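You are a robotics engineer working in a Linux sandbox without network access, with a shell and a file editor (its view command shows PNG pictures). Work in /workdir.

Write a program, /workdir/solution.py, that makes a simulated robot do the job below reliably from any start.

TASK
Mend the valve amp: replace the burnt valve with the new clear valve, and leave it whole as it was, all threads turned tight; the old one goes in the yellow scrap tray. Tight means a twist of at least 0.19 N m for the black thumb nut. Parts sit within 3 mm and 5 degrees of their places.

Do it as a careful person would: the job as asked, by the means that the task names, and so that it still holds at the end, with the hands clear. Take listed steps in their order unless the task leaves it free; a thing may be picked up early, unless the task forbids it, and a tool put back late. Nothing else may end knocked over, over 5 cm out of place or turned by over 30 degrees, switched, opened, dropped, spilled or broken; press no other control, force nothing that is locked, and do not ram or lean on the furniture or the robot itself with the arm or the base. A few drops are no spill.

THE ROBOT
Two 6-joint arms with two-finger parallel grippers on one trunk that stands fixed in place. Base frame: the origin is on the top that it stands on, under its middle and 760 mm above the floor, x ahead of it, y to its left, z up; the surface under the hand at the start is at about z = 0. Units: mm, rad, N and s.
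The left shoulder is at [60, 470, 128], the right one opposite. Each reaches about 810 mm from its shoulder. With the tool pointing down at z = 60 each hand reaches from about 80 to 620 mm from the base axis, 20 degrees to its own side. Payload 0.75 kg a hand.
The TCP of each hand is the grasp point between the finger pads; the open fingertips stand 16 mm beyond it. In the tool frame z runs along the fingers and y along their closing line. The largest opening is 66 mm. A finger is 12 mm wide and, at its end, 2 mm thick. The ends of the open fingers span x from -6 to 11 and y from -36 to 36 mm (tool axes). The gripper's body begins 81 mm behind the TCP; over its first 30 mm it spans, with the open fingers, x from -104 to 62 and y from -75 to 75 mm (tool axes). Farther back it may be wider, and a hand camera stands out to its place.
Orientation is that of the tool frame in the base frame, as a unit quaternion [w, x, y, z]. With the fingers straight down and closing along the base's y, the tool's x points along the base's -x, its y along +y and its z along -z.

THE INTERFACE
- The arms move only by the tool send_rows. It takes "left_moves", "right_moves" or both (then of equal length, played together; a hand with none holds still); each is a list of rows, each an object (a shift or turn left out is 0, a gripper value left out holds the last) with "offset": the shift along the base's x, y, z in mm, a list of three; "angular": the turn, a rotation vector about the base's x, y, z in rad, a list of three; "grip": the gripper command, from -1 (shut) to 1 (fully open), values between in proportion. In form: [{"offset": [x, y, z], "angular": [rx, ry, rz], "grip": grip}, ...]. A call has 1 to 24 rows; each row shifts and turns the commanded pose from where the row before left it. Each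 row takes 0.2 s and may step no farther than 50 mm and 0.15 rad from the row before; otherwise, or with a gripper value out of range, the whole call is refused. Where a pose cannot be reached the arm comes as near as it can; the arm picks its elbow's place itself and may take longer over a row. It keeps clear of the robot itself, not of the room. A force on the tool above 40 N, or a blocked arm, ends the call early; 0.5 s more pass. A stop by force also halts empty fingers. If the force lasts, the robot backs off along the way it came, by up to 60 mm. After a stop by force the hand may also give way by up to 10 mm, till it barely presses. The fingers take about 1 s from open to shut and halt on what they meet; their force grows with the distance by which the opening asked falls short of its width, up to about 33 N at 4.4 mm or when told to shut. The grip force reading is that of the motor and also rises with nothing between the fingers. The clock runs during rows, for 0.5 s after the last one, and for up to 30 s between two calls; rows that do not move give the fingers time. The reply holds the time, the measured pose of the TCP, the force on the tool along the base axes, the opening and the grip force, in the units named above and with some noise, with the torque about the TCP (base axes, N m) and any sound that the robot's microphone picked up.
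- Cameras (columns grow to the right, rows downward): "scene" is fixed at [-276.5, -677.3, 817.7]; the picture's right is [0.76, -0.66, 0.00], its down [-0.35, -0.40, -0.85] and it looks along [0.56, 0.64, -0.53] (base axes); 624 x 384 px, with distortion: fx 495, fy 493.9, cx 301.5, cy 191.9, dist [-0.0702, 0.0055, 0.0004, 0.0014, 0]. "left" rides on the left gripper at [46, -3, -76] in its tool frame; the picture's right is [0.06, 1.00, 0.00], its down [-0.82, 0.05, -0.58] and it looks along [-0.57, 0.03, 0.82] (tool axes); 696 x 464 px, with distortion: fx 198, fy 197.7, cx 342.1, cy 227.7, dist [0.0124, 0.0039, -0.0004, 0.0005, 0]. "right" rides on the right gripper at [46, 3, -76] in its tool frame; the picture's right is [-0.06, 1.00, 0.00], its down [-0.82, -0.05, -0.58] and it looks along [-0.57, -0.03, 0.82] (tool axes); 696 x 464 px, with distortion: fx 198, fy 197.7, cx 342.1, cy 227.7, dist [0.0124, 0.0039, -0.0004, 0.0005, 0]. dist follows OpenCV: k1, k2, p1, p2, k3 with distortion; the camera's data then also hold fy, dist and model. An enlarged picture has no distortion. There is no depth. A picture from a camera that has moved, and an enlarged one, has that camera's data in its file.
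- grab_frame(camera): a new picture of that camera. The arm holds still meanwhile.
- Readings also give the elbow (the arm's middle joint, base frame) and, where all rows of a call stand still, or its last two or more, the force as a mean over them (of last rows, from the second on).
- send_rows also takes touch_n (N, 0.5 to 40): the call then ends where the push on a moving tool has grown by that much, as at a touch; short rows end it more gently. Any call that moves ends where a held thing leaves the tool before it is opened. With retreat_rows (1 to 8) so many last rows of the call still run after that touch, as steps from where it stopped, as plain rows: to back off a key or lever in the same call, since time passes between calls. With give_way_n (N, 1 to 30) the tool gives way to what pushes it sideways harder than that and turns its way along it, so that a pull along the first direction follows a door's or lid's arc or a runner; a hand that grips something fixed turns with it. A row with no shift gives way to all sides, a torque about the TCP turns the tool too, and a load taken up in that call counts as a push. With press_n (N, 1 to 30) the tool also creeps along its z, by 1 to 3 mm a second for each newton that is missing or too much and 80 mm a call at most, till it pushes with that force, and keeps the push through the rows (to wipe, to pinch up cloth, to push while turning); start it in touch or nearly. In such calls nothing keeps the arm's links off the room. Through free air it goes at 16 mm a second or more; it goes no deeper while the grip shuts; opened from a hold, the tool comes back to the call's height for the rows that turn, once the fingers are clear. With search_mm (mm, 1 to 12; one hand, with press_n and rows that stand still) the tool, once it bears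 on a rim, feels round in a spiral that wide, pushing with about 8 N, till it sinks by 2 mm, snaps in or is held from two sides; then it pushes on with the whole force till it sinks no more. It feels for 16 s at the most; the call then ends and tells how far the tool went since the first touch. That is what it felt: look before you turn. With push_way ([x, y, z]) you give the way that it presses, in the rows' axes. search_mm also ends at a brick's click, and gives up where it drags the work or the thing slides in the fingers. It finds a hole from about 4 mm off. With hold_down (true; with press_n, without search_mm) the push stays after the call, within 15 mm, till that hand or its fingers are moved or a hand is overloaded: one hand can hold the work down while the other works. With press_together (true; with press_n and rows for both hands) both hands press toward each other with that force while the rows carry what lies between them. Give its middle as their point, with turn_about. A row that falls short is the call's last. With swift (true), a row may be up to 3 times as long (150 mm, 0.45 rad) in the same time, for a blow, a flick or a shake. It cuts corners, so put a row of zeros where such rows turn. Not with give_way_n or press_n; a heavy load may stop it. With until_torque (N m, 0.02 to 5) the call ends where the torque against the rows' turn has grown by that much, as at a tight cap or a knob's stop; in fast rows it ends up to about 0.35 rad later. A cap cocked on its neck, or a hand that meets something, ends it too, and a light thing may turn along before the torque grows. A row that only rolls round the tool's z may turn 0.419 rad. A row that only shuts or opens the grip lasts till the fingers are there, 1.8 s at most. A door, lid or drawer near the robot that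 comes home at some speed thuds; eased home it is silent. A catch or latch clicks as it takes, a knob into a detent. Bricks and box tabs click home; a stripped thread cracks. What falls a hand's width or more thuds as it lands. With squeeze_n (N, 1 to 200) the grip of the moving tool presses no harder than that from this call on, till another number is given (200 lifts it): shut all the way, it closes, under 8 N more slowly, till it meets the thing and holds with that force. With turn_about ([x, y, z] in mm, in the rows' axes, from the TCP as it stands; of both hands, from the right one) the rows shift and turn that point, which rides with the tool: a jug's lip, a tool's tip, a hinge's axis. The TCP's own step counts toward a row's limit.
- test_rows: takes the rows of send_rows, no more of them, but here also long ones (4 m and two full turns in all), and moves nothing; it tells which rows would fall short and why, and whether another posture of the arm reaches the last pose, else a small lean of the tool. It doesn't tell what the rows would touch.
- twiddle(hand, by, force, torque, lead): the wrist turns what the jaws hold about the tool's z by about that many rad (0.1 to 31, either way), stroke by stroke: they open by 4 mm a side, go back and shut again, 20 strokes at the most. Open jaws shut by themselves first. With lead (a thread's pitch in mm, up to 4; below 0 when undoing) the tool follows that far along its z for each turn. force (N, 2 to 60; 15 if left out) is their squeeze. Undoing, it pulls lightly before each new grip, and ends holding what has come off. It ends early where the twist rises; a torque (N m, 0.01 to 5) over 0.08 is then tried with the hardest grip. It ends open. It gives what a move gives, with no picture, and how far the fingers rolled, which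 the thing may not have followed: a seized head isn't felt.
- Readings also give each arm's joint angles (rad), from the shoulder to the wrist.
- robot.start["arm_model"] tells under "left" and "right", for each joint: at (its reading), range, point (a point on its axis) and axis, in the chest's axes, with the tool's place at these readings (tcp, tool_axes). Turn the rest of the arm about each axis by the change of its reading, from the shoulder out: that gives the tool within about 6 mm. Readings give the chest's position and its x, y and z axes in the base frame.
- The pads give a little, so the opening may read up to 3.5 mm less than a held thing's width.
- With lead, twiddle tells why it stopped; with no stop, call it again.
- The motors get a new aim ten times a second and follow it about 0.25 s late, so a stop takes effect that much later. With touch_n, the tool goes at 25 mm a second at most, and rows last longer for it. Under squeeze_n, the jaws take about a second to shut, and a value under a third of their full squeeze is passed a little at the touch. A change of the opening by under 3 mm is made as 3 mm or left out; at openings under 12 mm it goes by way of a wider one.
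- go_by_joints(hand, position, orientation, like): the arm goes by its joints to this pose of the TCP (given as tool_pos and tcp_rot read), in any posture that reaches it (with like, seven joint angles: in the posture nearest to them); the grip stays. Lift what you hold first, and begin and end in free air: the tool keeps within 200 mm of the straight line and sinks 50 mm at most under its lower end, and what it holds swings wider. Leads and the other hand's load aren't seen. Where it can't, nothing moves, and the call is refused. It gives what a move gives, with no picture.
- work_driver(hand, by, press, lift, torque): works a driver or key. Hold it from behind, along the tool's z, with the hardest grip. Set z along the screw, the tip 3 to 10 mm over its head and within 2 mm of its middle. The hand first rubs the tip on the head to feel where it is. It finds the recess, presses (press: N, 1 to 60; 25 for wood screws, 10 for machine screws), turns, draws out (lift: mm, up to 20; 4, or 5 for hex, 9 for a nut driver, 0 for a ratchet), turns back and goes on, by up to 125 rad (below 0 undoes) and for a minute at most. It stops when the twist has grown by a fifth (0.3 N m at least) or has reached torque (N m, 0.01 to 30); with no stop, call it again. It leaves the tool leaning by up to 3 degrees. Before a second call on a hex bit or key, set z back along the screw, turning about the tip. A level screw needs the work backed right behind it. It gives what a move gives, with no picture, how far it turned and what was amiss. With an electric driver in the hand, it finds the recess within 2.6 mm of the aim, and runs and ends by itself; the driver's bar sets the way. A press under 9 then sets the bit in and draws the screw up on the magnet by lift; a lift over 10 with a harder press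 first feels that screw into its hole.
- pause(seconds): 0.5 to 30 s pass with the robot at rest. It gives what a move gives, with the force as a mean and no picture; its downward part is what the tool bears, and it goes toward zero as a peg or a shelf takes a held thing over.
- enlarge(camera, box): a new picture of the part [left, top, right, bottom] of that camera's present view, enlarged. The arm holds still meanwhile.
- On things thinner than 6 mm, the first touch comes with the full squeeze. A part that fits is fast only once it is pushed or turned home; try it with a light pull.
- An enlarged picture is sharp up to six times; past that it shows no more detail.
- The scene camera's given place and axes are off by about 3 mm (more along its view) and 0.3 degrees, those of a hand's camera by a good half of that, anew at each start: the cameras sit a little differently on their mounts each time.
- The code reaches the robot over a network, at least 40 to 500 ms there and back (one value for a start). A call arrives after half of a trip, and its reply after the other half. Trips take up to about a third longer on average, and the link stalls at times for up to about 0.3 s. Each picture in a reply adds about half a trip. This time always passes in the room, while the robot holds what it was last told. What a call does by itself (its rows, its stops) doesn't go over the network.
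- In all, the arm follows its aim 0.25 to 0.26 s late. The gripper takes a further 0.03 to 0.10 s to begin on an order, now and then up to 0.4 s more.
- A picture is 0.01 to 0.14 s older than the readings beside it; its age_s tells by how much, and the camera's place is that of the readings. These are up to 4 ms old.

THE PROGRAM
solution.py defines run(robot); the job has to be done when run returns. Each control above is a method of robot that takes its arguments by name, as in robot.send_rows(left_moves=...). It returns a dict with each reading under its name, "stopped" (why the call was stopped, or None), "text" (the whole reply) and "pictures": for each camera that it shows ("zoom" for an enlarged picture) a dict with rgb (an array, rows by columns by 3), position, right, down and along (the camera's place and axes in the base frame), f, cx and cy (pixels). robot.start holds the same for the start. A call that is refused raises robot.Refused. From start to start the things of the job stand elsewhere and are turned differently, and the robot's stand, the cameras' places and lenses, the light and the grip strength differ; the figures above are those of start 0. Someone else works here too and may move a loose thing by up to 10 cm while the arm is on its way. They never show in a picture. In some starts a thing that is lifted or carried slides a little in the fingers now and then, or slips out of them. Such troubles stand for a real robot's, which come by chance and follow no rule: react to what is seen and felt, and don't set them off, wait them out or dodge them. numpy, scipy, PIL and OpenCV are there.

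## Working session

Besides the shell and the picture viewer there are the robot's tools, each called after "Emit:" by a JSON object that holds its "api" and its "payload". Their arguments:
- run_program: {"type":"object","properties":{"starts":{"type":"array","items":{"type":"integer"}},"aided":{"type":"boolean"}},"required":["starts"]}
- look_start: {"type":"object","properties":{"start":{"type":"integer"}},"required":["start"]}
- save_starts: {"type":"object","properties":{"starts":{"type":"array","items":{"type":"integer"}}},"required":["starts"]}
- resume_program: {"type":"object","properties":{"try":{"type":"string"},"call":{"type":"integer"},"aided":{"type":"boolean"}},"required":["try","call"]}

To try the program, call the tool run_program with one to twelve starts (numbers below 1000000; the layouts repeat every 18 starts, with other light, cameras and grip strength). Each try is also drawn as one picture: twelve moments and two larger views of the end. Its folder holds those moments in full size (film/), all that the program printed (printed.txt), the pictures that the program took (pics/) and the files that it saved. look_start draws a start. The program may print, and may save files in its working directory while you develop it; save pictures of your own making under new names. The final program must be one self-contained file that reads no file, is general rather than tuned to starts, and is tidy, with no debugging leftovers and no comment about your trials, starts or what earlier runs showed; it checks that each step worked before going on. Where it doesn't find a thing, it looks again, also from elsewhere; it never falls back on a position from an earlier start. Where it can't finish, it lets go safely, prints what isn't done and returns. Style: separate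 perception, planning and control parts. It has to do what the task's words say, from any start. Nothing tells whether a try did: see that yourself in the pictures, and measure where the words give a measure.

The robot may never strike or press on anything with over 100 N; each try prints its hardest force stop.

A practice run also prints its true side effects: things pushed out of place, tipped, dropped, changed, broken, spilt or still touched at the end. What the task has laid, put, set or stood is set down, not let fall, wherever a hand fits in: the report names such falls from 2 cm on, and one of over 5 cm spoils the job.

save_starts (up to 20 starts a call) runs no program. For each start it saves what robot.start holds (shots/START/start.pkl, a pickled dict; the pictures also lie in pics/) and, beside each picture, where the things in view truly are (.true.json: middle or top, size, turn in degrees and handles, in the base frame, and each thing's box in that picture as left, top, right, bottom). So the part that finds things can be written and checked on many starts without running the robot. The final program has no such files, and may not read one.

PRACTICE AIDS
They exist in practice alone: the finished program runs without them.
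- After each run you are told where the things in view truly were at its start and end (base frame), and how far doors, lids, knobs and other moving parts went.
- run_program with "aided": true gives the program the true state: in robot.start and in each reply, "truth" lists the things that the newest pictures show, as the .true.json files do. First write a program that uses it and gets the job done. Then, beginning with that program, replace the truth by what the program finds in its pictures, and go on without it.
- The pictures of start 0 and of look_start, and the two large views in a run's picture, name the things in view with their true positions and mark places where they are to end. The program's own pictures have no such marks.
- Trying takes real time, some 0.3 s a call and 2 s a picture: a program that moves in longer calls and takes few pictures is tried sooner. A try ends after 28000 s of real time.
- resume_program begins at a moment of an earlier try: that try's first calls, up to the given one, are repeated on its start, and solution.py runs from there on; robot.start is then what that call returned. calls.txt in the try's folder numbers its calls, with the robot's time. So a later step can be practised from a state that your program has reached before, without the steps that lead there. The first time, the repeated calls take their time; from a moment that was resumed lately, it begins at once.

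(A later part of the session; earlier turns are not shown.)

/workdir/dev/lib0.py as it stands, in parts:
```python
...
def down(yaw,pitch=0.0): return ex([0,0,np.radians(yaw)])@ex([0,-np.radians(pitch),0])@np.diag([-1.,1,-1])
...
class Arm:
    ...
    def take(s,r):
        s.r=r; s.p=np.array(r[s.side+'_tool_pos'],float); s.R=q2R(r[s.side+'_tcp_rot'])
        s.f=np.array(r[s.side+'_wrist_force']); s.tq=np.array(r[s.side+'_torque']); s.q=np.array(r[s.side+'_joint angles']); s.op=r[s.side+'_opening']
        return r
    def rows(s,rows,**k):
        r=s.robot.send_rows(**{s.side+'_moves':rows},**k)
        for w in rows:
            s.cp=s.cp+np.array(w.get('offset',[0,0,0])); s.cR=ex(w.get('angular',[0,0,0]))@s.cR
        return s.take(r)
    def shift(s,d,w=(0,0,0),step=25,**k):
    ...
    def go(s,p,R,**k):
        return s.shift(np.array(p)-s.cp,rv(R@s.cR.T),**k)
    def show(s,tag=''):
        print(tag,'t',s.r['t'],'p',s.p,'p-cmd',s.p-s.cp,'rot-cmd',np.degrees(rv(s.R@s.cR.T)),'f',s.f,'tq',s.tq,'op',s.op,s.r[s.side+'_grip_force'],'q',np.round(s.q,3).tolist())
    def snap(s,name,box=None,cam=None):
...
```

Emit:
{"api": "run_program", "payload": {"starts": [0], "aided": true}}

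```text
start 0: the program ran to its end; ended at 25 s after 19 calls; force stops 0; side effects: none; picture: runs/004_start0/film.png
truly, at the start (base frame, mm): red valve amp middle [258.0, 150.0, 88.0], turned -90.0 degrees; steel valve guard middle [240.0, 150.0, 146.0], turned -90.0 degrees; clear valve middle [240.0, 186.0, 103.0], turned -90.0 degrees; clear valve middle [220.0, -35.0, 54.0], turned -90.0 degrees; black thumb nut middle [240.0, 242.0, 158.0], turned -90.0 degrees; black thumb nut middle [240.0, 58.0, 158.0], turned -90.0 degrees; burnt valve middle [240.0, 114.0, 103.0], turned -90.0 degrees; amp scrap top [309.0, -82.0, 15.0], turned -90.0 degrees; music box lid middle [268.0, -630.0, 80.0], turned to -0.0 degrees (shut 0.0, open 100.0); coffee mill crank middle [490.0, -383.0, 101.0], turned to 0.0 degrees (shut 0.0, open 360.0); valve amp leaflet middle [464.0, 356.0, 133.0], turned -90.0 degrees; coffee bean jar middle [470.0, -470.0, 50.0], turned -90.0 degrees; music box crank middle [280.0, -657.0, 40.0], turned to 0.0 degrees (shut 0.0, open 360.0); music box middle [270.0, -630.0, 38.0], turned -90.0 degrees; coffee pot middle [270.0, -263.0, 45.0], turned 90.0 degrees; tea glass middle [450.0, -620.0, 43.0], turned 90.0 degrees
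truly, at the end (base frame, mm): red valve amp middle [258.0, 150.0, 88.0], turned -90.0 degrees; steel valve guard middle [240.0, 150.0, 146.0], turned -90.0 degrees; clear valve middle [240.0, 186.0, 103.0], turned -90.0 degrees; clear valve middle [220.0, -35.0, 54.0], turned -90.0 degrees; black thumb nut middle [240.0, 242.0, 158.0], turned -90.0 degrees; black thumb nut middle [240.0, 58.0, 158.0], turned -90.0 degrees; burnt valve middle [240.0, 114.0, 103.0], turned -90.0 degrees; amp scrap top [309.0, -82.0, 15.0], turned -90.0 degrees; repair work board middle [265.0, 150.0, 13.0], turned -90.0 degrees; music box lid middle [268.0, -630.0, 80.0], turned to -0.0 degrees (shut 0.0, open 100.0); yellow scrap tray middle [309.0, -82.0, 22.0], turned -90.0 degrees; coffee mill crank middle [490.0, -383.0, 101.0], turned to 0.0 degrees (shut 0.0, open 360.0); coffee bean jar middle [470.0, -470.0, 50.0], turned -90.0 degrees; music box crank middle [280.0, -657.0, 40.0], turned to 0.0 degrees (shut 0.0, open 360.0); music box middle [270.0, -630.0, 38.0], turned -90.0 degrees; coffee pot middle [270.0, -263.0, 45.0], turned 90.0 degrees
truly, parts that move: music box lid turns from 0 (shut) to 100 (open) degrees: -0 at the start, -0 to -0 on the way, -0 at the end; coffee mill crank turns from 0 (shut) to 360 (open) degrees: 0 at the start, 0 to 0 on the way, 0 at the end; music box crank turns from 0 (shut) to 360 (open) degrees: 0 at the start, 0 to 0 on the way, 0 at the end; soda stand head slides from 0 (shut) to 150 (open) mm: 0 at the start, 0 to 0 on the way, 0 at the end; soda siphon stand gas button slides from 0 (shut) to 6 (open) mm: -0 at the start, -0 to -0 on the way, -0 at the end
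start t 0.0 p [268.8 322.1 352.1] p-cmd [0. 0. 0.] rot-cmd [0. 0. 0.] f [0.1 0.1 0. ] tq [-0.02  0.   -0.01] op 66.1 0.0 q [0.618, -0.248, 0.0, 1.412, 0.0, 1.997, 0.616]
go t 1.1 p [280.9 328.6 330.9] p-cmd [ 0.9 -1.4  0.9] rot-cmd [ 0.34  0.34 -0.23] f [ 3.  -3.4  2.7] tq [-0.01  0.05  0.07] op 66.1 0.1 q [0.571, -0.26, 0.0, 1.501, -0.002, 1.909, 0.565]
A t 3.4 p [237.1 154.1 255.4] p-cmd [-2.9  4.1 -4.6] rot-cmd [0.92 0.11 0.11] f [-2.1  4.1 -2.9] tq [ 0.11  0.03 -0.07] op 66.1 0.1 q [1.063, 0.023, 0.0, 1.452, -0.005, 1.681, 1.065]
dict_keys(['stopped', 'text', 'taken', 'truth', 'pictures']) taken
B t 6.4 p [239.9 238.9 199.3] p-cmd [-0.1 -3.1 -0.7] rot-cmd [ 0.46 -0.11  0.23] f [ 1.1 -3.5  1.5] tq [0.   0.06 0.03] op 66.1 0.0 q [0.915, -0.209, 0.0, 1.895, -0.005, 1.461, 0.916]
C t 11.2 p [239.7 154.3 216. ] p-cmd [-0.3  4.3 -4. ] rot-cmd [0.41 1.22 0.65] f [-2.9  3.7 -2. ] tq [-0.03 -0.03  0.04] op 66.1 0.0 q [1.045, 0.024, 0.0, 1.583, 0.014, 1.552, -0.515]
D t 14.1 p [221.  -32.4 194.7] p-cmd [ 1.   2.6 -5.3] rot-cmd [ 0.73  1.05 -0.16] f [-3.   8.5 -2.9] tq [ 0.01 -0.04 -0.01] op 66.1 0.1 q [1.257, 0.716, 0.0, 0.588, 0.014, 1.857, -0.316]
E t 16.0 p [220.4 -32.1 115.1] p-cmd [  0.4   2.9 -14.9] rot-cmd [ 1.46  1.3  -0.  ] f [  3.3 -10.6   1.4] tq [ 0.01 -0.02  0.02] op 66.1 0.0 q [1.257, 0.674, 0.0, 0.93, 0.014, 1.569, -0.316]
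F t 24.2 p [151.3 150.8 141. ] p-cmd [  1.3   0.8 -29. ] rot-cmd [-0.   -0.29 -0.  ] f [ 1.3 -0.6  1.2] tq [ 0.06  0.01 -0.01] op 66.1 0.0 q [1.45, -0.073, 0.0, 1.976, -0.281, 1.218, 1.545]
```

```bash
cd /workdir; cat > dev/mont.py <<'EOF'
import sys
from PIL import Image, ImageDraw
out=sys.argv[1]; cols=int(sys.argv[2]); fs=sys.argv[3:]
ims=[Image.open(f).convert('RGB') for f in fs]
w=max(i.width for i in ims); h=max(i.height for i in ims)
W=Image.new('RGB',(w*cols,h*((len(ims)+cols-1)//cols)))
for k,i in enumerate(ims):
    ImageDraw.Draw(i).text((3,3),fs[k].split('/')[-1],fill=(0,255,0))
    W.paste(i,((k%cols)*w,(k//cols)*h))
W.save(out)
EOF
cd runs/004_start0; python3 ../../dev/mont.py ../../v/a.png 2 A.png Az.png B.png Bz.png C.png D.png;  python3 ../../dev/mont.py ../../v/b.png 2 E.png Ez.png F.png Fz.png
```

```text
(no output)
```

View /workdir/v/a.png

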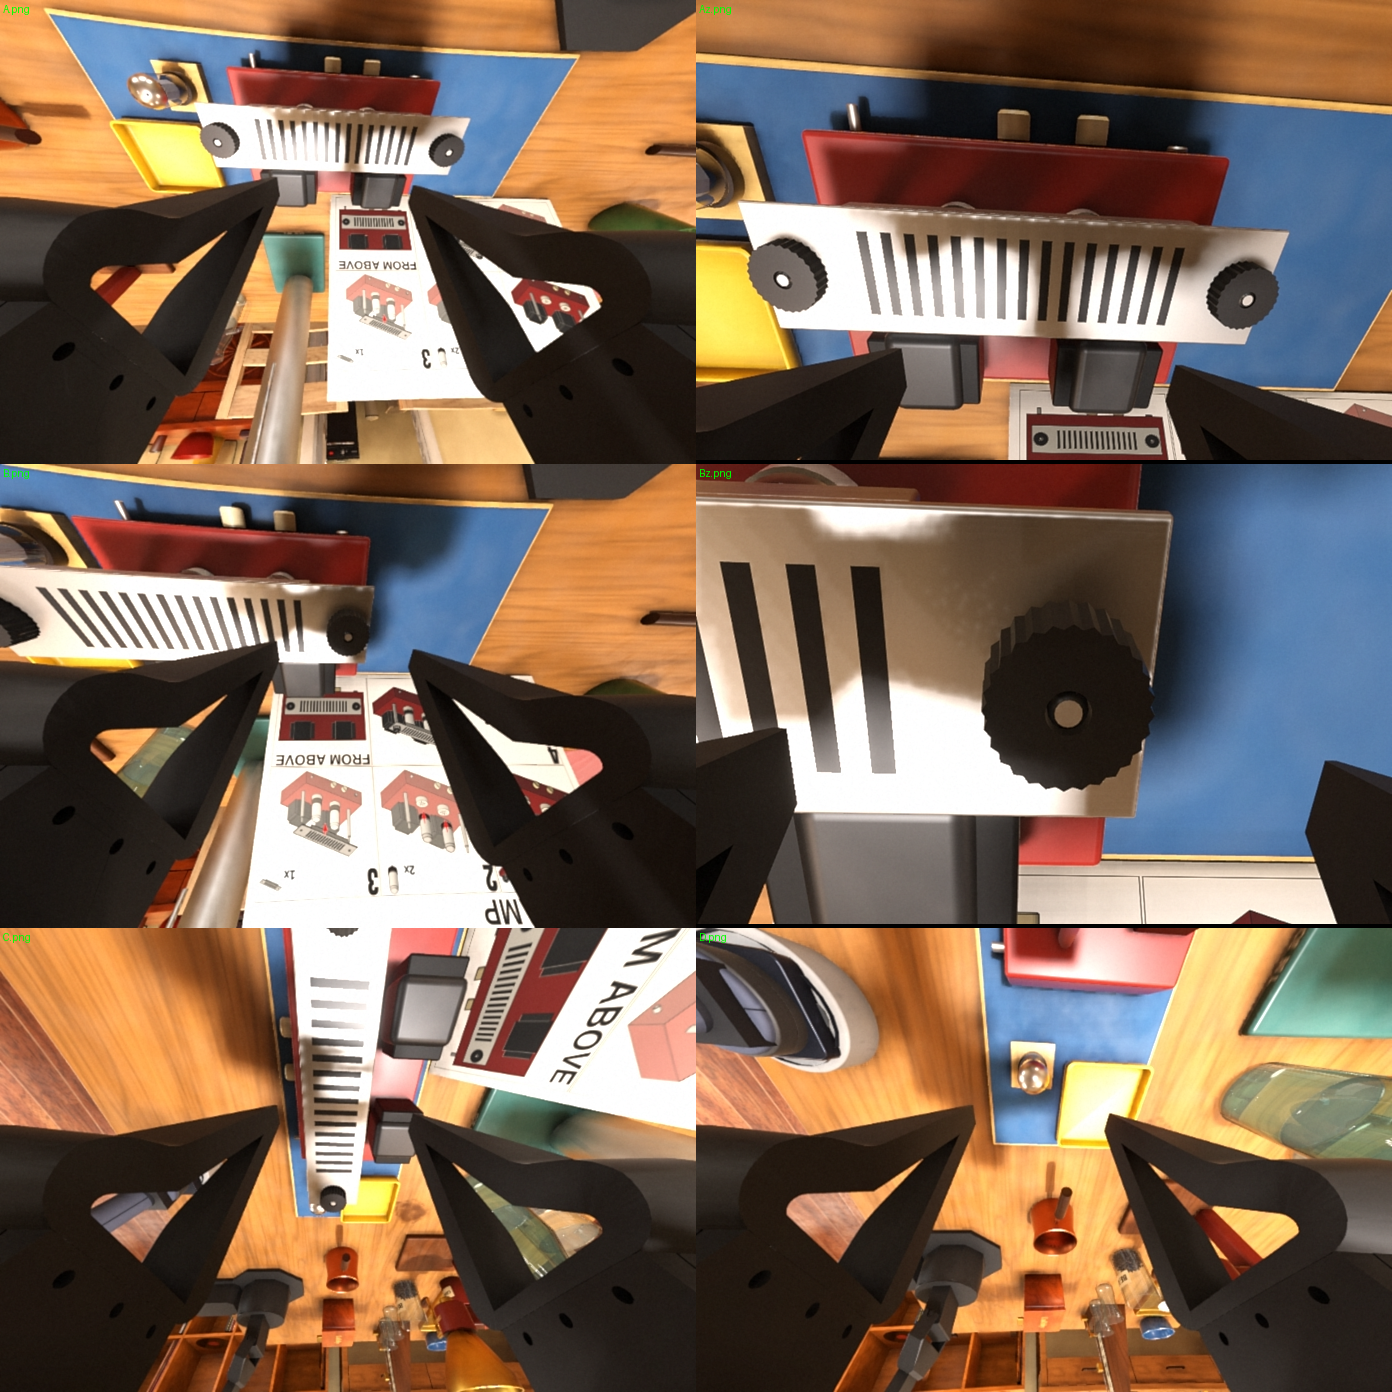

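View /workdir/v/b.png

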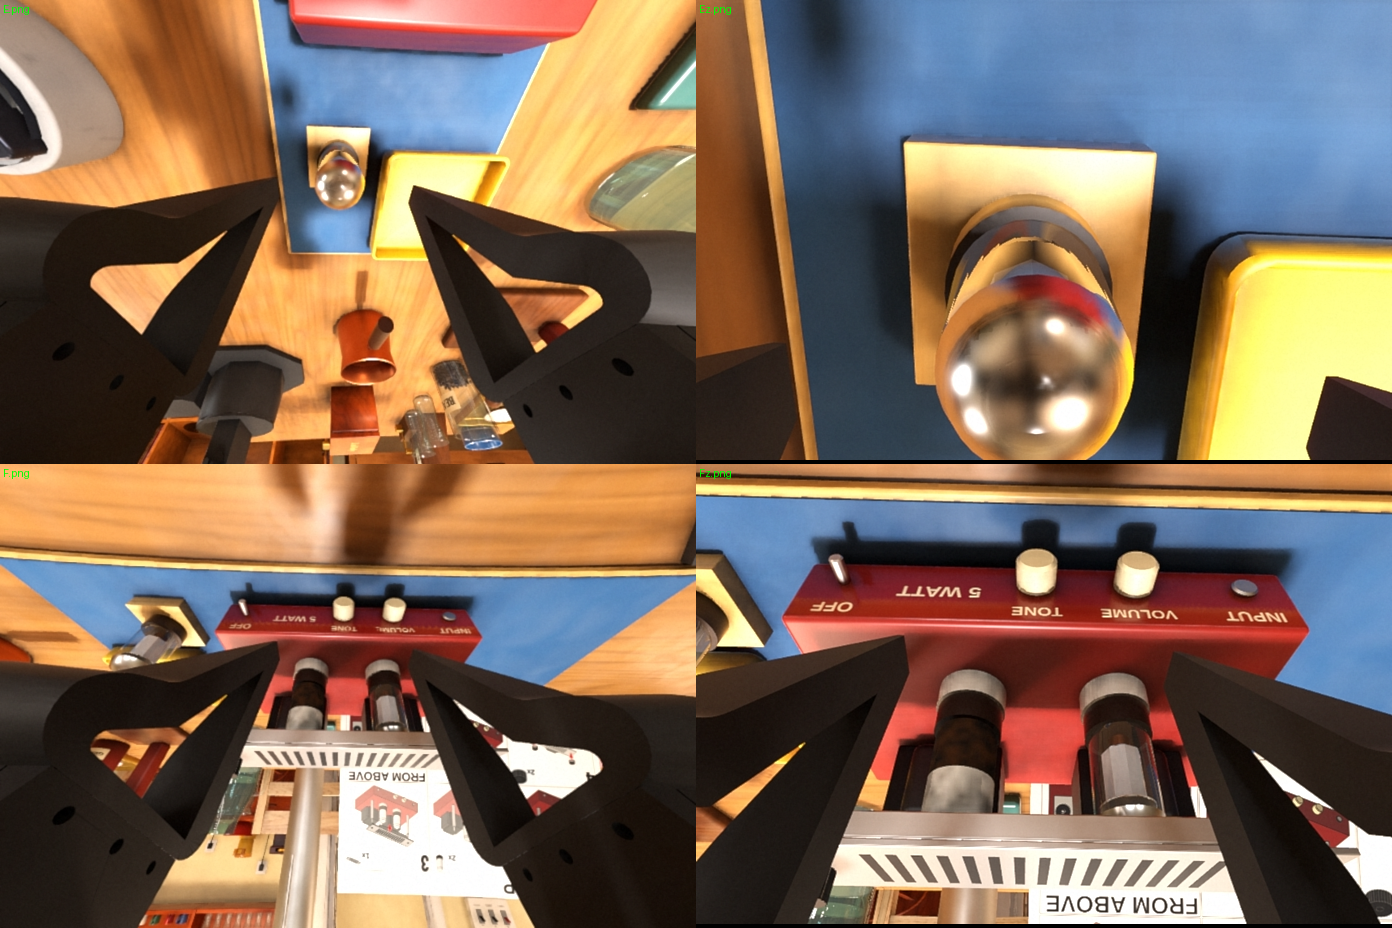

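```bash
cd /workdir; python3 -c "
import pickle
L=pickle.load(open('runs/004_start0/log.pkl','rb'))
seen={}
for l in L:
    print(l['name'],l['cam'])
    tr=l['truth']
    for t in (tr if isinstance(tr,list) else tr['things']): seen[t['name']+str(t.get('centre'))]=t
for t in seen.values(): print(t)
"
cat > dev/e2.py <<'EOF'
def run(robot):
    L=Arm(robot,'left'); L.show('start')
    L.go([240,150,280],down(-60)); L.show('go')
    for i in range(3): L.rows([{}]*2); L.show('zero')
    L.go([220,-35,250],down(-90)); L.show('D')
    for i in range(3): L.rows([{}]*2); L.show('zero')
    for i in range(4): L.shift([0,0,-2]); L.show('-2z')
    for i in range(4): L.shift([0,0,-20]); L.show('-20z')
    for i in range(4): L.shift([0,0,20]); L.show('+20z')
    for i in range(4): L.shift([0,0,2]); L.show('+2z')
    L.shift([0,0,-80]); L.show('-80z')
    L.shift([0,0,80]); L.show('+80z')
    L.shift([0,0,-80]); L.show('-80z')
    L.shift([0,0,80]); L.show('+80z')
    L.shift([0,100,0]); L.show('+100y')
    L.shift([0,-100,0]); L.show('-100y')
    L.shift([0,100,0]); L.show('+100y')
    L.shift([0,-100,0]); L.show('-100y')
    L.shift([0,0,0],[0,0,1]); L.show('+1 yaw')
    L.shift([0,0,0],[0,0,-1]); L.show('-1 yaw')
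    r=robot.test_rows(left_moves=[{'offset':[100,-60,-150]}]); print(r['text'])
    r=robot.test_rows(left_moves=[{'offset':[300,-60,-150]}]); print(r['text'],r.keys())
    L.take(robot.go_by_joints(hand='left',position=[240,150,280],orientation=[0,0,1,0])); L.cp=np.array([240,150,280.]); L.cR=down(0); L.show('gbj'); print(L.r['text'])
    for i in range(2): L.rows([{}]*2); L.show('zero')
    L.take(robot.pause(seconds=1)); L.show('pause')
    for g in [0.5,0,-0.5,-1,1]:
        L.rows([{'grip':g}]); L.show('grip%g'%g); L.snap('g%g'%g)
EOF
cat dev/lib0.py dev/e2.py > solution.py
```

```text
A {'position': array([189.9, 149.6, 331.8]), 'right': array([-0.063 ,  0.9979,  0.0139]), 'down': array([0.8167, 0.0435, 0.5754]), 'along': array([ 0.5735,  0.0476, -0.8178]), 'f': 198.0, 'cx': 342.1, 'cy': 227.7, 'fy': 197.7, 'dist': array([ 0.0124,  0.0039, -0.0004,  0.0005,  0.    ]), 'model': 'radial', 'age_s': 0.049}
Az {'position': array([189.9, 149.6, 331.8]), 'right': array([-0.063 ,  0.9979,  0.0139]), 'down': array([0.8167, 0.0435, 0.5754]), 'along': array([ 0.5735,  0.0476, -0.8178]), 'f': 400.6, 'cx': 336.8, 'cy': 450.9, 'age_s': 0.053}
B {'position': array([191.9, 235.8, 275.2]), 'right': array([-0.0631,  0.998 ,  0.0074]), 'down': array([0.8157, 0.0473, 0.5765]), 'along': array([ 0.575 ,  0.0424, -0.8171]), 'f': 198.0, 'cx': 342.1, 'cy': 227.7, 'fy': 197.7, 'dist': array([ 0.0124,  0.0039, -0.0004,  0.0005,  0.    ]), 'model': 'radial', 'age_s': 0.055}
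Bz {'position': array([191.9, 235.8, 275.2]), 'right': array([-0.0631,  0.998 ,  0.0074]), 'down': array([0.8157, 0.0473, 0.5765]), 'along': array([ 0.575 ,  0.0423, -0.8171]), 'f': 787.8, 'cx': 348.5, 'cy': 466.4, 'age_s': 0.036}
C {'position': array([238. , 200.9, 292.2]), 'right': array([ 0.9976,  0.0668, -0.0199]), 'down': array([ 0.0662, -0.82  ,  0.5684]), 'along': array([ 0.0217, -0.5684, -0.8224]), 'f': 198.0, 'cx': 342.1, 'cy': 227.7, 'fy': 197.7, 'dist': array([ 0.0124,  0.0039, -0.0004,  0.0005,  0.    ]), 'model': 'radial', 'age_s': 0.033}
D {'position': array([219.9,  13.6, 272.3]), 'right': array([ 0.9983,  0.0568, -0.0162]), 'down': array([ 0.056 , -0.8225,  0.566 ]), 'along': array([ 0.0188, -0.566 , -0.8242]), 'f': 198.0, 'cx': 342.1, 'cy': 227.7, 'fy': 197.7, 'dist': array([ 0.0124,  0.0039, -0.0004,  0.0005,  0.    ]), 'model': 'radial', 'age_s': 0.022}
E {'position': array([219.8,  13.7, 192.7]), 'right': array([ 0.998 ,  0.0608, -0.0205]), 'down': array([ 0.0619, -0.8295,  0.555 ]), 'along': array([ 0.0167, -0.555 , -0.8317]), 'f': 198.0, 'cx': 342.1, 'cy': 227.7, 'fy': 197.7, 'dist': array([ 0.0124,  0.0039, -0.0004,  0.0005,  0.    ]), 'model': 'radial', 'age_s': 0.04}
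Ez {'position': array([219.7,  13.9, 192.8]), 'right': array([ 0.998 ,  0.0608, -0.0204]), 'down': array([ 0.0619, -0.8294,  0.5552]), 'along': array([ 0.0168, -0.5552, -0.8315]), 'f': 789.9, 'cx': 348.5, 'cy': 546.0, 'age_s': 0.051}
F {'position': array([ 85.8, 149.1, 200.8]), 'right': array([-0.0557,  0.9983, -0.0167]), 'down': array([0.633 , 0.0483, 0.7726]), 'along': array([ 0.7721,  0.0325, -0.6347]), 'f': 198.0, 'cx': 342.1, 'cy': 227.7, 'fy': 197.7, 'dist': array([ 0.0124,  0.0039, -0.0004,  0.0005,  0.    ]), 'model': 'radial', 'age_s': 0.031}
Fz {'position': array([ 85.4, 149. , 200.8]), 'right': array([-0.0557,  0.9983, -0.0169]), 'down': array([0.6329, 0.0484, 0.7727]), 'along': array([ 0.7722,  0.0324, -0.6345]), 'f': 393.9, 'cx': 337.0, 'cy': 272.2, 'age_s': 0.035}
{'name': 'red valve amp', 'centre': [258.0, 150.0, 88.0], 'size': [230.0, 154.0, 153.0], 'yaw': -90.0, 'tilt': 0, 'foot_top_z': [11.0, 164.0]}
{'name': 'steel valve guard', 'centre': [240.0, 150.0, 146.0], 'size': [212.0, 48.0, 13.0], 'yaw': -90.0, 'tilt': 0, 'foot_top_z': [139.0, 152.0]}
{'name': 'clear valve', 'centre': [240.0, 186.0, 103.0], 'size': [32.0, 32.0, 79.0], 'yaw': -90.0, 'tilt': 0, 'foot_top_z': [63.0, 142.0]}
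{'name': 'clear valve', 'centre': [220.0, -35.0, 54.0], 'size': [32.0, 32.0, 79.0], 'yaw': -90.0, 'tilt': 0, 'foot_top_z': [14.0, 93.0]}
{'name': 'black thumb nut', 'centre': [240.0, 242.0, 158.0], 'size': [25.0, 25.0, 12.0], 'yaw': -90.0, 'tilt': 0, 'foot_top_z': [152.0, 164.0]}
{'name': 'black thumb nut', 'centre': [240.0, 58.0, 158.0], 'size': [25.0, 25.0, 12.0], 'yaw': -90.0, 'tilt': 0, 'foot_top_z': [152.0, 164.0]}
{'name': 'burnt valve', 'centre': [240.0, 114.0, 103.0], 'size': [32.0, 32.0, 79.0], 'yaw': -90.0, 'tilt': 0, 'foot_top_z': [63.0, 142.0]}
{'name': 'amp scrap', 'top': [309.0, -82.0, 15.0], 'size': [104.0, 94.0], 'yaw': -90.0}
{'name': 'repair work board', 'centre': [265.0, 150.0, 13.0], 'size': [600.0, 200.0, 25.0], 'yaw': -90.0, 'tilt': 0, 'foot_top_z': [0.0, 25.0]}
{'name': 'music box lid', 'centre': [268.0, -630.0, 80.0], 'handles': [[208.0, -630.0, 80.0]], 'moves': 'turns', 'axis': [0.0, 1.0, 0.0], 'pivot': [322.0, -630.0, 78.0], 'now': -0.0, 'shut_open': [0.0, 100.0]}
{'name': 'coffee mill crank', 'centre': [490.0, -383.0, 101.0], 'handles': [[490.0, -407.0, 73.0]], 'moves': 'turns', 'axis': [0.0, 1.0, 0.0], 'pivot': [490.0, -323.0, 143.0], 'now': 0.0, 'shut_open': [0.0, 360.0]}
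{'name': 'soda stand head', 'centre': [530.0, 70.0, 385.0], 'handles': [[471.0, 70.0, 387.0]], 'moves': 'slides', 'axis': [0.0, 0.0, -1.0], 'now': 0.0, 'shut_open': [0.0, 150.0]}
{'name': 'coffee bean jar', 'centre': [470.0, -470.0, 50.0], 'size': [74.0, 74.0, 100.0], 'yaw': -90.0, 'tilt': 0, 'foot_top_z': [0.0, 100.0]}
{'name': 'soda siphon stand gas button', 'centre': [530.0, 70.0, 411.0], 'handles': [[530.0, 70.0, 414.0]], 'moves': 'slides', 'axis': [0.0, 0.0, -1.0], 'now': -0.0, 'shut_open': [0.0, 6.0]}
{'name': 'music box crank', 'centre': [280.0, -657.0, 40.0], 'handles': [[280.0, -739.0, 17.0]], 'moves': 'turns', 'axis': [0.0, 1.0, 0.0], 'pivot': [280.0, -701.0, 45.0], 'now': 0.0, 'shut_open': [0.0, 360.0]}
{'name': 'music box', 'centre': [270.0, -630.0, 38.0], 'size': [140.0, 100.0, 75.0], 'yaw': -90.0, 'tilt': 0, 'foot_top_z': [0.0, 75.0]}
{'name': 'valve amp leaflet', 'centre': [464.0, 356.0, 133.0], 'size': [420.0, 193.0, 265.0], 'yaw': -90.0, 'tilt': 0, 'foot_top_z': [0.0, 265.0]}
{'name': 'coffee pot', 'centre': [270.0, -263.0, 45.0], 'size': [179.0, 85.0, 90.0], 'yaw': 90.0, 'tilt': 0, 'foot_top_z': [0.0, 90.0], 'handles': [[270.0, -210.0, 74.0]]}
{'name': 'yellow scrap tray', 'centre': [309.0, -82.0, 22.0], 'size': [110.0, 100.0, 22.0], 'yaw': -90.0, 'tilt': 0, 'foot_top_z': [11.0, 33.0]}
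{'name': 'soda bottle', 'centre': [520.0, -60.0, 98.0], 'size': [80.0, 78.0, 195.0], 'yaw': 90.0, 'tilt': 0, 'foot_top_z': [0.0, 195.0]}
```

Emit:
{"api": "run_program", "payload": {"starts": [1]}}

```text
start 1: the program ran to its end; ended at 63 s after 50 calls; force stops 0; side effects: none; picture: runs/005_start1/film.png
truly, at the start (base frame, mm): red valve amp middle [258.0, 150.0, 88.0], turned -90.0 degrees; steel valve guard middle [240.0, 150.0, 146.0], turned -90.0 degrees; clear valve middle [240.0, 186.0, 103.0], turned -90.0 degrees; clear valve middle [220.0, -35.0, 54.0], turned -90.0 degrees; black thumb nut middle [240.0, 242.0, 158.0], turned -90.0 degrees; black thumb nut middle [240.0, 58.0, 158.0], turned -90.0 degrees; burnt valve middle [240.0, 114.0, 103.0], turned -90.0 degrees; amp scrap top [309.0, -82.0, 15.0], turned -90.0 degrees; music box lid middle [268.0, -630.0, 80.0], turned to -0.0 degrees (shut 0.0, open 100.0); coffee mill crank middle [490.0, -383.0, 101.0], turned to 0.0 degrees (shut 0.0, open 360.0); valve amp leaflet middle [464.0, 356.0, 133.0], turned -90.0 degrees; coffee bean jar middle [470.0, -470.0, 50.0], turned -90.0 degrees; music box crank middle [280.0, -657.0, 40.0], turned to 0.0 degrees (shut 0.0, open 360.0); music box middle [270.0, -630.0, 38.0], turned -90.0 degrees; soda stand head middle [530.0, 70.0, 385.0], slid to 0.0 (shut 0.0, open 150.0); coffee pot middle [270.0, -263.0, 45.0], turned 90.0 degrees
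truly, at the end (base frame, mm): red valve amp middle [258.0, 150.0, 88.0], turned -90.0 degrees; steel valve guard middle [240.0, 150.0, 146.0], turned -90.0 degrees; clear valve middle [240.0, 186.0, 103.0], turned -90.0 degrees; clear valve middle [220.0, -35.0, 54.0], turned -90.0 degrees; black thumb nut middle [240.0, 242.0, 158.0], turned -90.0 degrees; black thumb nut middle [240.0, 58.0, 158.0], turned -90.0 degrees; burnt valve middle [240.0, 114.0, 103.0], turned -90.0 degrees; amp scrap top [309.0, -82.0, 15.0], turned -90.0 degrees; repair work board middle [265.0, 150.0, 13.0], turned -90.0 degrees; music box lid middle [268.0, -630.0, 80.0], turned to -0.0 degrees (shut 0.0, open 100.0); coffee mill crank middle [490.0, -383.0, 101.0], turned to 0.0 degrees (shut 0.0, open 360.0); soda stand head middle [530.0, 70.0, 385.0], slid to 0.0 (shut 0.0, open 150.0); coffee bean jar middle [470.0, -470.0, 50.0], turned -90.0 degrees; soda siphon stand gas button middle [530.0, 70.0, 411.0], slid to -0.0 (shut 0.0, open 6.0); music box crank middle [280.0, -657.0, 40.0], turned to 0.0 degrees (shut 0.0, open 360.0); music box middle [270.0, -630.0, 38.0], turned -90.0 degrees
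truly, parts that move: music box lid turns from 0 (shut) to 100 (open) degrees: -0 at the start, -0 to -0 on the way, -0 at the end; coffee mill crank turns from 0 (shut) to 360 (open) degrees: 0 at the start, 0 to 0 on the way, 0 at the end; music box crank turns from 0 (shut) to 360 (open) degrees: 0 at the start, 0 to 0 on the way, 0 at the end; soda stand head slides from 0 (shut) to 150 (open) mm: 0 at the start, 0 to 0 on the way, 0 at the end; soda siphon stand gas button slides from 0 (shut) to 6 (open) mm: -0 at the start, -0 to -0 on the way, -0 at the end
 posture reaches the last pose from here) dict_keys(['stopped', 'text', 'left hand would fall short', 'pictures'])
gbj t 49.4 p [240.2 146.1 270.8] p-cmd [ 0.2 -3.9 -9.2] rot-cmd [ 1.26  0.69 -0.69] f [ 3.4 -3.9  2.4] tq [ 0.05  0.04 -0.07] op 66.0 0.0 q [1.063, 0.066, 0.0, 1.346, 0.0, 1.754, 1.051]
t: 49.4
left_tool_pos: [240.2, 146.1, 270.8]
left_tcp_rot: [-0.006, 0.006, 1.0, 0.011]
left_wrist_force: [3.4, -3.9, 2.4]
left_torque: [0.05, 0.04, -0.07]
left_opening: 66.0
left_grip_force: 0.0
left_joint angles: [1.063, 0.066, 0.0, 1.346, 0.0, 1.754, 1.051]
left_elbow: [98.9, 400.9, 423.0]
right_tool_pos: [299.6, -470.6, 323.9]
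right_tcp_rot: [-0.01, 0.004, 1.0, 0.001]
right_wrist_force: [-0.6, 0.0, -1.1]
right_torque: [0.01, -0.08, -0.05]
right_opening: 66.0
right_grip_force: 0.1
right_joint angles: [-0.003, -0.333, 0.0, 1.59, 0.002, 1.906, 0.005]
right_elbow: [18.0, -470.0, 431.1]
chest position: [0.2, -0.0, 127.9]
chest axes: [[1.0, 0.0, 0.0], [0.0, 1.0, 0.0], [0.0, 0.0, 1.0]]
zero t 50.6 p [240.1 146.6 271.3] p-cmd [ 0.1 -3.4 -8.7] rot-cmd [ 1.15  0.69 -0.57] f [ 1.7 -5.3  2. ] tq [ 0.04  0.04 -0.05] op 66.0 0.0 q [1.063, 0.065, 0.0, 1.347, 0.0, 1.754, 1.051]
zero t 51.8 p [240.1 146.6 271.3] p-cmd [ 0.1 -3.4 -8.7] rot-cmd [ 1.15  0.69 -0.57] f [ 1.6 -4.7  3.3] tq [ 0.08  0.02 -0.06] op 66.0 0.1 q [1.063, 0.065, 0.0, 1.347, 0.0, 1.754, 1.051]
pause t 53.6 p [240.1 146.6 271.3] p-cmd [ 0.1 -3.4 -8.7] rot-cmd [ 1.15  0.69 -0.57] f [ 2.7 -4.1  2.2] tq [ 0.03  0.02 -0.04] op 66.0 0.1 q [1.063, 0.065, 0.0, 1.347, 0.0, 1.754, 1.051]
grip0.5 t 54.8 p [240.1 146.7 271.4] p-cmd [ 0.1 -3.3 -8.6] rot-cmd [ 1.15  0.57 -0.57] f [ 1.9 -5.2  2.4] tq [ 0.03  0.02 -0.02] op 49.9 0.1 q [1.063, 0.063, 0.0, 1.349, 0.0, 1.754, 1.051]
grip0 t 56.6 p [240.  146.8 271.6] p-cmd [ 0.  -3.2 -8.4] rot-cmd [ 1.15  0.57 -0.57] f [ 2.3 -4.2  2.2] tq [ 0.04  0.09 -0.08] op 33.0 0.0 q [1.063, 0.063, 0.0, 1.349, 0.0, 1.752, 1.051]
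grip-0.5 t 58.5 p [239.9 147.  271.6] p-cmd [-0.1 -3.  -8.4] rot-cmd [ 1.15  0.57 -0.57] f [ 0.5 -3.6  1.6] tq [-0.03 -0.06 -0.02] op 16.9 0.1 q [1.063, 0.063, 0.0, 1.349, 0.0, 1.754, 1.051]
grip-1 t 60.4 p [240.1 146.5 271.3] p-cmd [ 0.1 -3.5 -8.7] rot-cmd [ 1.03  0.57 -0.57] f [ 2.2 -4.   2.2] tq [ 0.02  0.03 -0.03] op 0.0 26.4 q [1.063, 0.063, 0.0, 1.351, 0.0, 1.751, 1.051]
grip1 t 62.8 p [239.8 147.1 271.3] p-cmd [-0.2 -2.9 -8.7] rot-cmd [ 1.15  0.69 -0.57] f [ 0.8 -2.8  1.8] tq [ 0.    0.04 -0.05] op 66.0 0.1 q [1.063, 0.063, 0.0, 1.351, 0.0, 1.754, 1.051]
```

```bash
cd /workdir; cut -c1-220 runs/005_start1/printed.txt | head -42; cd runs/005_start1; python3 ../../dev/mont.py ../../v/a.png 2 g0.png g-1.png
```

```text
start t 0.0 p [305.7 328.6 358.3] p-cmd [0. 0. 0.] rot-cmd [0. 0. 0.] f [-0.7  0.3 -0.8] tq [ 0.    0.   -0.03] op 66.0 0.1 q [0.522, -0.15, 0.0, 1.293, 0.002, 2.018, 0.52]
go t 2.5 p [239.1 155.9 276. ] p-cmd [-0.9  5.9 -4. ] rot-cmd [0.19 0.55 0.92] f [-2.1  3.5 -1.8] tq [0.03 0.01 0.08] op 66.0 0.1 q [1.049, 0.026, 0.0, 1.379, 0.007, 1.745, 0.017]
zero t 3.7 p [239.2 155.7 276. ] p-cmd [-0.8  5.7 -4. ] rot-cmd [0.19 0.55 0.92] f [-2.3  3.3 -2. ] tq [0.05 0.01 0.12] op 66.0 0.1 q [1.049, 0.026, 0.0, 1.379, 0.007, 1.745, 0.017]
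zero t 4.9 p [239.2 155.7 276. ] p-cmd [-0.8  5.7 -4. ] rot-cmd [0.19 0.55 0.92] f [-2.   3.7 -2.7] tq [0.08 0.01 0.08] op 66.0 0.1 q [1.049, 0.026, 0.0, 1.379, 0.007, 1.745, 0.017]
zero t 6.1 p [239.2 155.7 276. ] p-cmd [-0.8  5.7 -4. ] rot-cmd [0.19 0.55 0.92] f [-2.   2.9 -2.6] tq [0.07 0.   0.06] op 66.0 0.0 q [1.049, 0.026, 0.0, 1.379, 0.007, 1.745, 0.017]
D t 8.5 p [222.5 -17.5 244.5] p-cmd [ 2.5 17.5 -5.5] rot-cmd [0.57 0.73 3.4 ] f [-0.2 -1.7  1.1] tq [ 0.04 -0.01  0.08] op 66.0 0.1 q [1.246, 0.796, 0.0, 0.257, 0.009, 2.103, -0.262]
zero t 9.7 p [222.8 -18.1 244. ] p-cmd [ 2.8 16.9 -6. ] rot-cmd [0.41 0.73 3.4 ] f [-0.1 -2.   0.9] tq [ 0.06 -0.02  0.05] op 66.0 0.0 q [1.246, 0.794, 0.0, 0.26, 0.01, 2.098, -0.262]
zero t 10.9 p [222.8 -18.1 244. ] p-cmd [ 2.8 16.9 -6. ] rot-cmd [0.41 0.73 3.4 ] f [ 0.5 -1.5  1.5] tq [ 0.04 -0.02  0.08] op 66.0 0.1 q [1.246, 0.794, 0.0, 0.26, 0.01, 2.098, -0.262]
zero t 12.1 p [222.8 -18.1 244. ] p-cmd [ 2.8 16.9 -6. ] rot-cmd [0.41 0.73 3.4 ] f [ 1.2 -2.1  0.6] tq [ 0.   -0.01  0.09] op 66.0 0.1 q [1.246, 0.794, 0.0, 0.26, 0.01, 2.098, -0.262]
-2z t 13.1 p [223.1 -19.3 236.9] p-cmd [  3.1  15.7 -11.1] rot-cmd [1.13 0.97 3.32] f [ 1.1 -3.9  0.4] tq [0.06 0.   0.11] op 66.0 0.0 q [1.246, 0.796, 0.0, 0.283, 0.01, 2.086, -0.264]
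-2z t 14.2 p [222.7 -18.3 231.6] p-cmd [  2.7  16.7 -14.4] rot-cmd [1.7  1.05 3.32] f [ 3.  -7.   2.7] tq [0.08 0.   0.07] op 66.0 0.0 q [1.246, 0.756, 0.0, 0.38, 0.01, 2.039, -0.264]
-2z t 15.2 p [222.9 -19.3 231.9] p-cmd [  2.9  15.7 -12.1] rot-cmd [1.3  0.97 3.32] f [ 2.5 -8.6  2.8] tq [ 0.07 -0.04  0.07] op 66.0 0.1 q [1.246, 0.752, 0.0, 0.386, 0.01, 2.03, -0.264]
-2z t 16.1 p [222.7 -18.5 229.6] p-cmd [  2.7  16.5 -12.4] rot-cmd [1.3  0.97 3.32] f [ 2.8 -8.   2.8] tq [ 0.07 -0.06  0.05] op 66.0 0.0 q [1.246, 0.726, 0.0, 0.447, 0.01, 1.997, -0.264]
-20z t 17.1 p [222.6 -17.7 210. ] p-cmd [  2.6  17.3 -12. ] rot-cmd [1.3  0.97 3.4 ] f [  4.1 -10.    3.6] tq [ 0.01 -0.02 -0.01] op 66.0 0.2 q [1.246, 0.658, 0.0, 0.639, 0.01, 1.871, -0.264]
-20z t 18.2 p [222.3 -17.3 189.8] p-cmd [  2.3  17.7 -12.2] rot-cmd [1.22 1.05 3.4 ] f [ 3.  -9.5  3.4] tq [0.06 0.01 0.06] op 66.0 0.0 q [1.246, 0.625, 0.0, 0.768, 0.01, 1.777, -0.265]
-20z t 19.2 p [221.6 -15.6 170.6] p-cmd [  1.6  19.4 -11.4] rot-cmd [1.3  0.97 3.24] f [ 3.3 -7.7  1.1] tq [ 0.05 -0.04  0.07] op 66.0 0.1 q [1.246, 0.6, 0.0, 0.876, 0.01, 1.693, -0.269]
-20z t 20.2 p [221.6 -15.2 150.1] p-cmd [  1.6  19.8 -11.9] rot-cmd [1.22 0.89 3.24] f [ 2.8 -7.5  1.7] tq [ 0.02 -0.03  0.07] op 66.0 0.0 q [1.246, 0.592, 0.0, 0.96, 0.01, 1.616, -0.269]
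+20z t 21.2 p [220.9 -13.6 168.5] p-cmd [  0.9  21.4 -13.5] rot-cmd [1.54 1.05 3.24] f [-0.2  2.1 -1.9] tq [-0.03 -0.02 -0.02] op 66.0 0.1 q [1.246, 0.593, 0.0, 0.895, 0.01, 1.684, -0.269]
+20z t 22.3 p [221.4 -14.  199. ] p-cmd [ 1.4 21.  -3. ] rot-cmd [0.49 0.65 3.24] f [-2.   8.  -2.9] tq [-0.05 -0.01  0.03] op 66.0 0.0 q [1.246, 0.597, 0.0, 0.785, 0.01, 1.772, -0.269]
+20z t 23.3 p [221.6 -15.7 219.1] p-cmd [ 1.6 19.3 -2.9] rot-cmd [0.57 0.73 3.08] f [-3.3  9.  -3.7] tq [-0.06 -0.01 -0.01] op 66.0 0.0 q [1.246, 0.639, 0.0, 0.642, 0.01, 1.873, -0.269]
+20z t 24.3 p [221.6 -15.4 238.2] p-cmd [ 1.6 19.6 -3.8] rot-cmd [0.57 0.73 3.  ] f [-2.3  8.3 -3. ] tq [-0.03 -0.03  0.01] op 66.0 0.1 q [1.246, 0.693, 0.0, 0.476, 0.01, 1.984, -0.269]
+2z t 25.3 p [221.4 -14.2 241. ] p-cmd [ 1.4 20.8 -3. ] rot-cmd [0.57 0.73 3.  ] f [-2.7  8.6 -4.3] tq [-0.05 -0.01  0.02] op 66.0 0.0 q [1.246, 0.696, 0.0, 0.461, 0.01, 1.997, -0.269]
+2z t 26.3 p [221.6 -15.3 242.7] p-cmd [ 1.6 19.7 -3.3] rot-cmd [0.57 0.73 3.  ] f [-1.6  8.  -3. ] tq [-0.07 -0.04  0.02] op 66.0 0.0 q [1.246, 0.721, 0.0, 0.408, 0.01, 2.025, -0.269]
+2z t 27.3 p [221.4 -14.6 245.8] p-cmd [ 1.4 20.4 -2.2] rot-cmd [0.57 0.73 3.  ] f [-1.9  6.6 -3.4] tq [-0.06 -0.02  0.  ] op 66.0 0.0 q [1.246, 0.733, 0.0, 0.374, 0.01, 2.047, -0.269]
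+2z t 28.3 p [221.2 -14.1 248.2] p-cmd [ 1.2 20.9 -1.8] rot-cmd [0.57 0.73 3.  ] f [-2.4  5.1 -2.5] tq [-0.05 -0.06  0.01] op 66.0 0.1 q [1.246, 0.745, 0.0, 0.342, 0.01, 2.066, -0.269]
-80z t 30.0 p [221.2 -14.6 156.8] p-cmd [  1.2  20.4 -13.2] rot-cmd [1.38 1.05 3.16] f [ 2.6 -7.9  0.8] tq [0.02 0.   0.05] op 66.0 0.1 q [1.246, 0.59, 0.0, 0.939, 0.01, 1.639, -0.269]
+80z t 31.6 p [221.6 -15.  246. ] p-cmd [ 1.6 20.  -4. ] rot-cmd [0.73 0.73 3.  ] f [-3.   5.  -2.5] tq [-0.06 -0.05  0.02] op 66.0 0.1 q [1.246, 0.75, 0.0, 0.34, 0.01, 2.066, -0.269]
-80z t 33.2 p [222.2 -16.5 159.4] p-cmd [  2.2  18.5 -10.6] rot-cmd [1.38 1.05 3.24] f [ 2.3 -9.1  1.2] tq [0.08 0.02 0.03] op 66.0 0.1 q [1.246, 0.602, 0.0, 0.909, 0.01, 1.658, -0.269]
+80z t 34.8 p [222.1 -16.  243.5] p-cmd [ 2.1 19.  -6.5] rot-cmd [0.97 0.81 3.  ] f [-0.9  4.7 -0.9] tq [-0.02 -0.03  0.03] op 66.0 0.0 q [1.246, 0.773, 0.0, 0.305, 0.01, 2.084, -0.269]
+100y t 36.4 p [219.9  80.3 243.5] p-cmd [-0.1 15.3 -6.5] rot-cmd [1.13 0.97 2.92] f [ 1.9 -5.2  2. ] tq [0.08 0.01 0.09] op 66.0 0.0 q [1.178, 0.239, 0.0, 1.206, 0.01, 1.723, -0.342]
-100y t 38.1 p [223.  -13.6 245. ] p-cmd [ 3.  21.4 -5. ] rot-cmd [0.97 0.81 2.92] f [-3.1  5.3 -2.6] tq [-0.02 -0.03 -0.03] op 66.0 0.0 q [1.243, 0.752, 0.0, 0.339, 0.01, 2.072, -0.274]
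+100y t 39.8 p [219.5  81.2 244.8] p-cmd [-0.5 16.2 -5.2] rot-cmd [0.89 0.89 2.92] f [ 1.8 -5.8  2.8] tq [ 0.06 -0.01  0.07] op 66.0 0.0 q [1.176, 0.232, 0.0, 1.211, 0.01, 1.721, -0.342]
-100y t 41.4 p [223.1 -13.8 244.2] p-cmd [ 3.1 21.2 -5.8] rot-cmd [0.89 0.89 2.92] f [-1.9  5.9 -1.5] tq [ 0.03  0.01 -0.01] op 66.0 0.1 q [1.241, 0.737, 0.0, 0.372, 0.01, 2.053, -0.274]
+1 yaw t 44.0 p [223.7 -18.  237.6] p-cmd [  3.7  17.  -12.4] rot-cmd [1.29 0.34 2.58] f [ 0.4 -1.2 -0.8] tq [-0.04 -0.01 -0.08] op 66.0 0.0 q [1.248, 0.768, 0.0, 0.335, -0.002, 2.059, 0.721]
-1 yaw t 46.6 p [221.9 -17.9 240.7] p-cmd [ 1.9 17.1 -9.3] rot-cmd [0.73 0.73 3.4 ] f [ 1.9 -5.   1.4] tq [ 0.06 -0.01  0.08] op 66.0 0.0 q [1.248, 0.764, 0.0, 0.332, 0.009, 2.063, -0.262]
left hand would fall short: row 1 (row 1: the arm is stretched; short by 119.0 mm and 0.0 rad; no clear posture reaches the last pose from here; it does with the tool turned by [-0.349, -0.384, 0.0] rad about the base ax
left hand would fall short: row 1 (row 1: the arm is stretched; short by 327.0 mm and 0.0 rad; no clear posture reaches the last pose from here) dict_keys(['stopped', 'text', 'left hand would fall short', 'pictures'])
gbj t 49.4 p [240.2 146.1 270.8] p-cmd [ 0.2 -3.9 -9.2] rot-cmd [ 1.26  0.69 -0.69] f [ 3.4 -3.9  2.4] tq [ 0.05  0.04 -0.07] op 66.0 0.0 q [1.063, 0.066, 0.0, 1.346, 0.0, 1.754, 1.051]
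t: 49.4
left_tool_pos: [240.2, 146.1, 270.8]
left_tcp_rot: [-0.006, 0.006, 1.0, 0.011]
left_wrist_force: [3.4, -3.9, 2.4]
```

View /workdir/v/a.png

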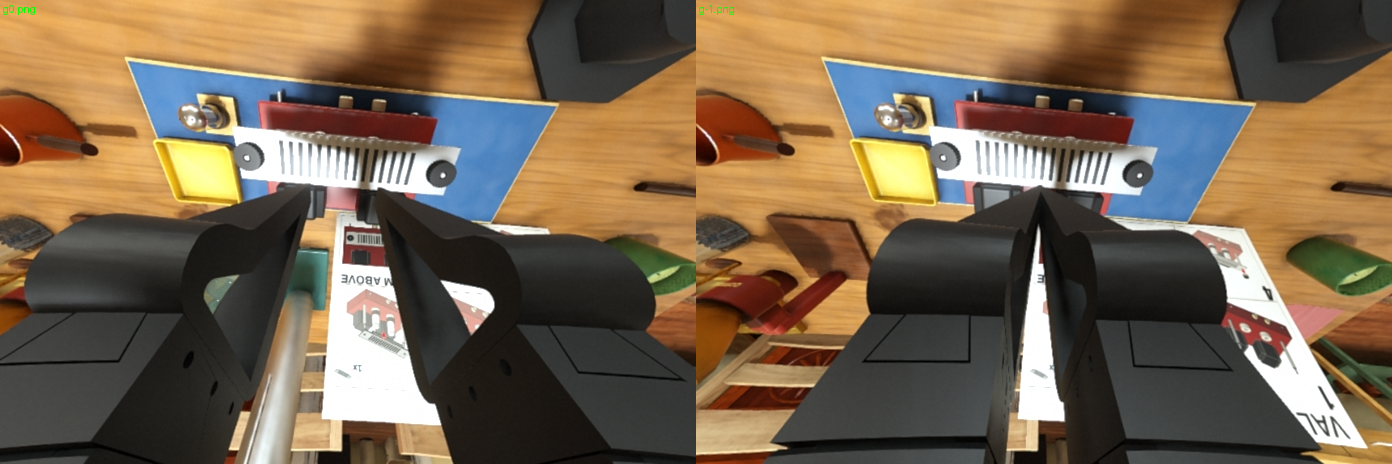

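```bash
cd /workdir; cat > dev/e3.py <<'EOF'
def run(robot):
    L=Arm(robot,'left'); L.show('start')
    V=[([240,200,300],0,0),([240,242,220],0,0),([240,242,200],-50,0),([240,242,200],-100,0),([240,242,200],-150,0),([240,242,200],40,0),
       ([240,150,220],-90,0),([240,150,230],-30,0),([240,58,200],-66,0),([240,58,200],0,0),([240,58,200],-120,0),([240,100,220],-180,0),
       ([240,60,230],-90,0),([220,-20,180],-70,0),([220,-35,140],0,0),([220,-20,200],-40,0),([200,150,240],-30,0),([150,150,200],0,20),([180,300,230],-50,10),([230,340,150],-40,0),([230,340,70],-40,0),([230,340,70],-90,0),([230,340,200],-90,0)]
    for i,(p,yaw,pitch) in enumerate(V):
        if i==11: L.go(p,down(-150))
        if i==12: L.go(p,down(-120))
        L.go(p,down(yaw,pitch)); L.rows([{}]*2); L.show('v%d'%i); L.snap('v%02d'%i); L.snap('z%02d'%i,[170,0,518,232])
    L.snap('f1',[226,140,342,217]); L.snap('f2',[350,140,466,217])
    L.rows([{'grip':-0.8}]); L.show('g'); L.snap('f3',[284,140,400,217])
    L.rows([{'grip':-0.2}]); L.show('g'); L.snap('f4',[284,140,400,217])
EOF
cat dev/lib0.py dev/e3.py > solution.py
```

```text
(no output)
```

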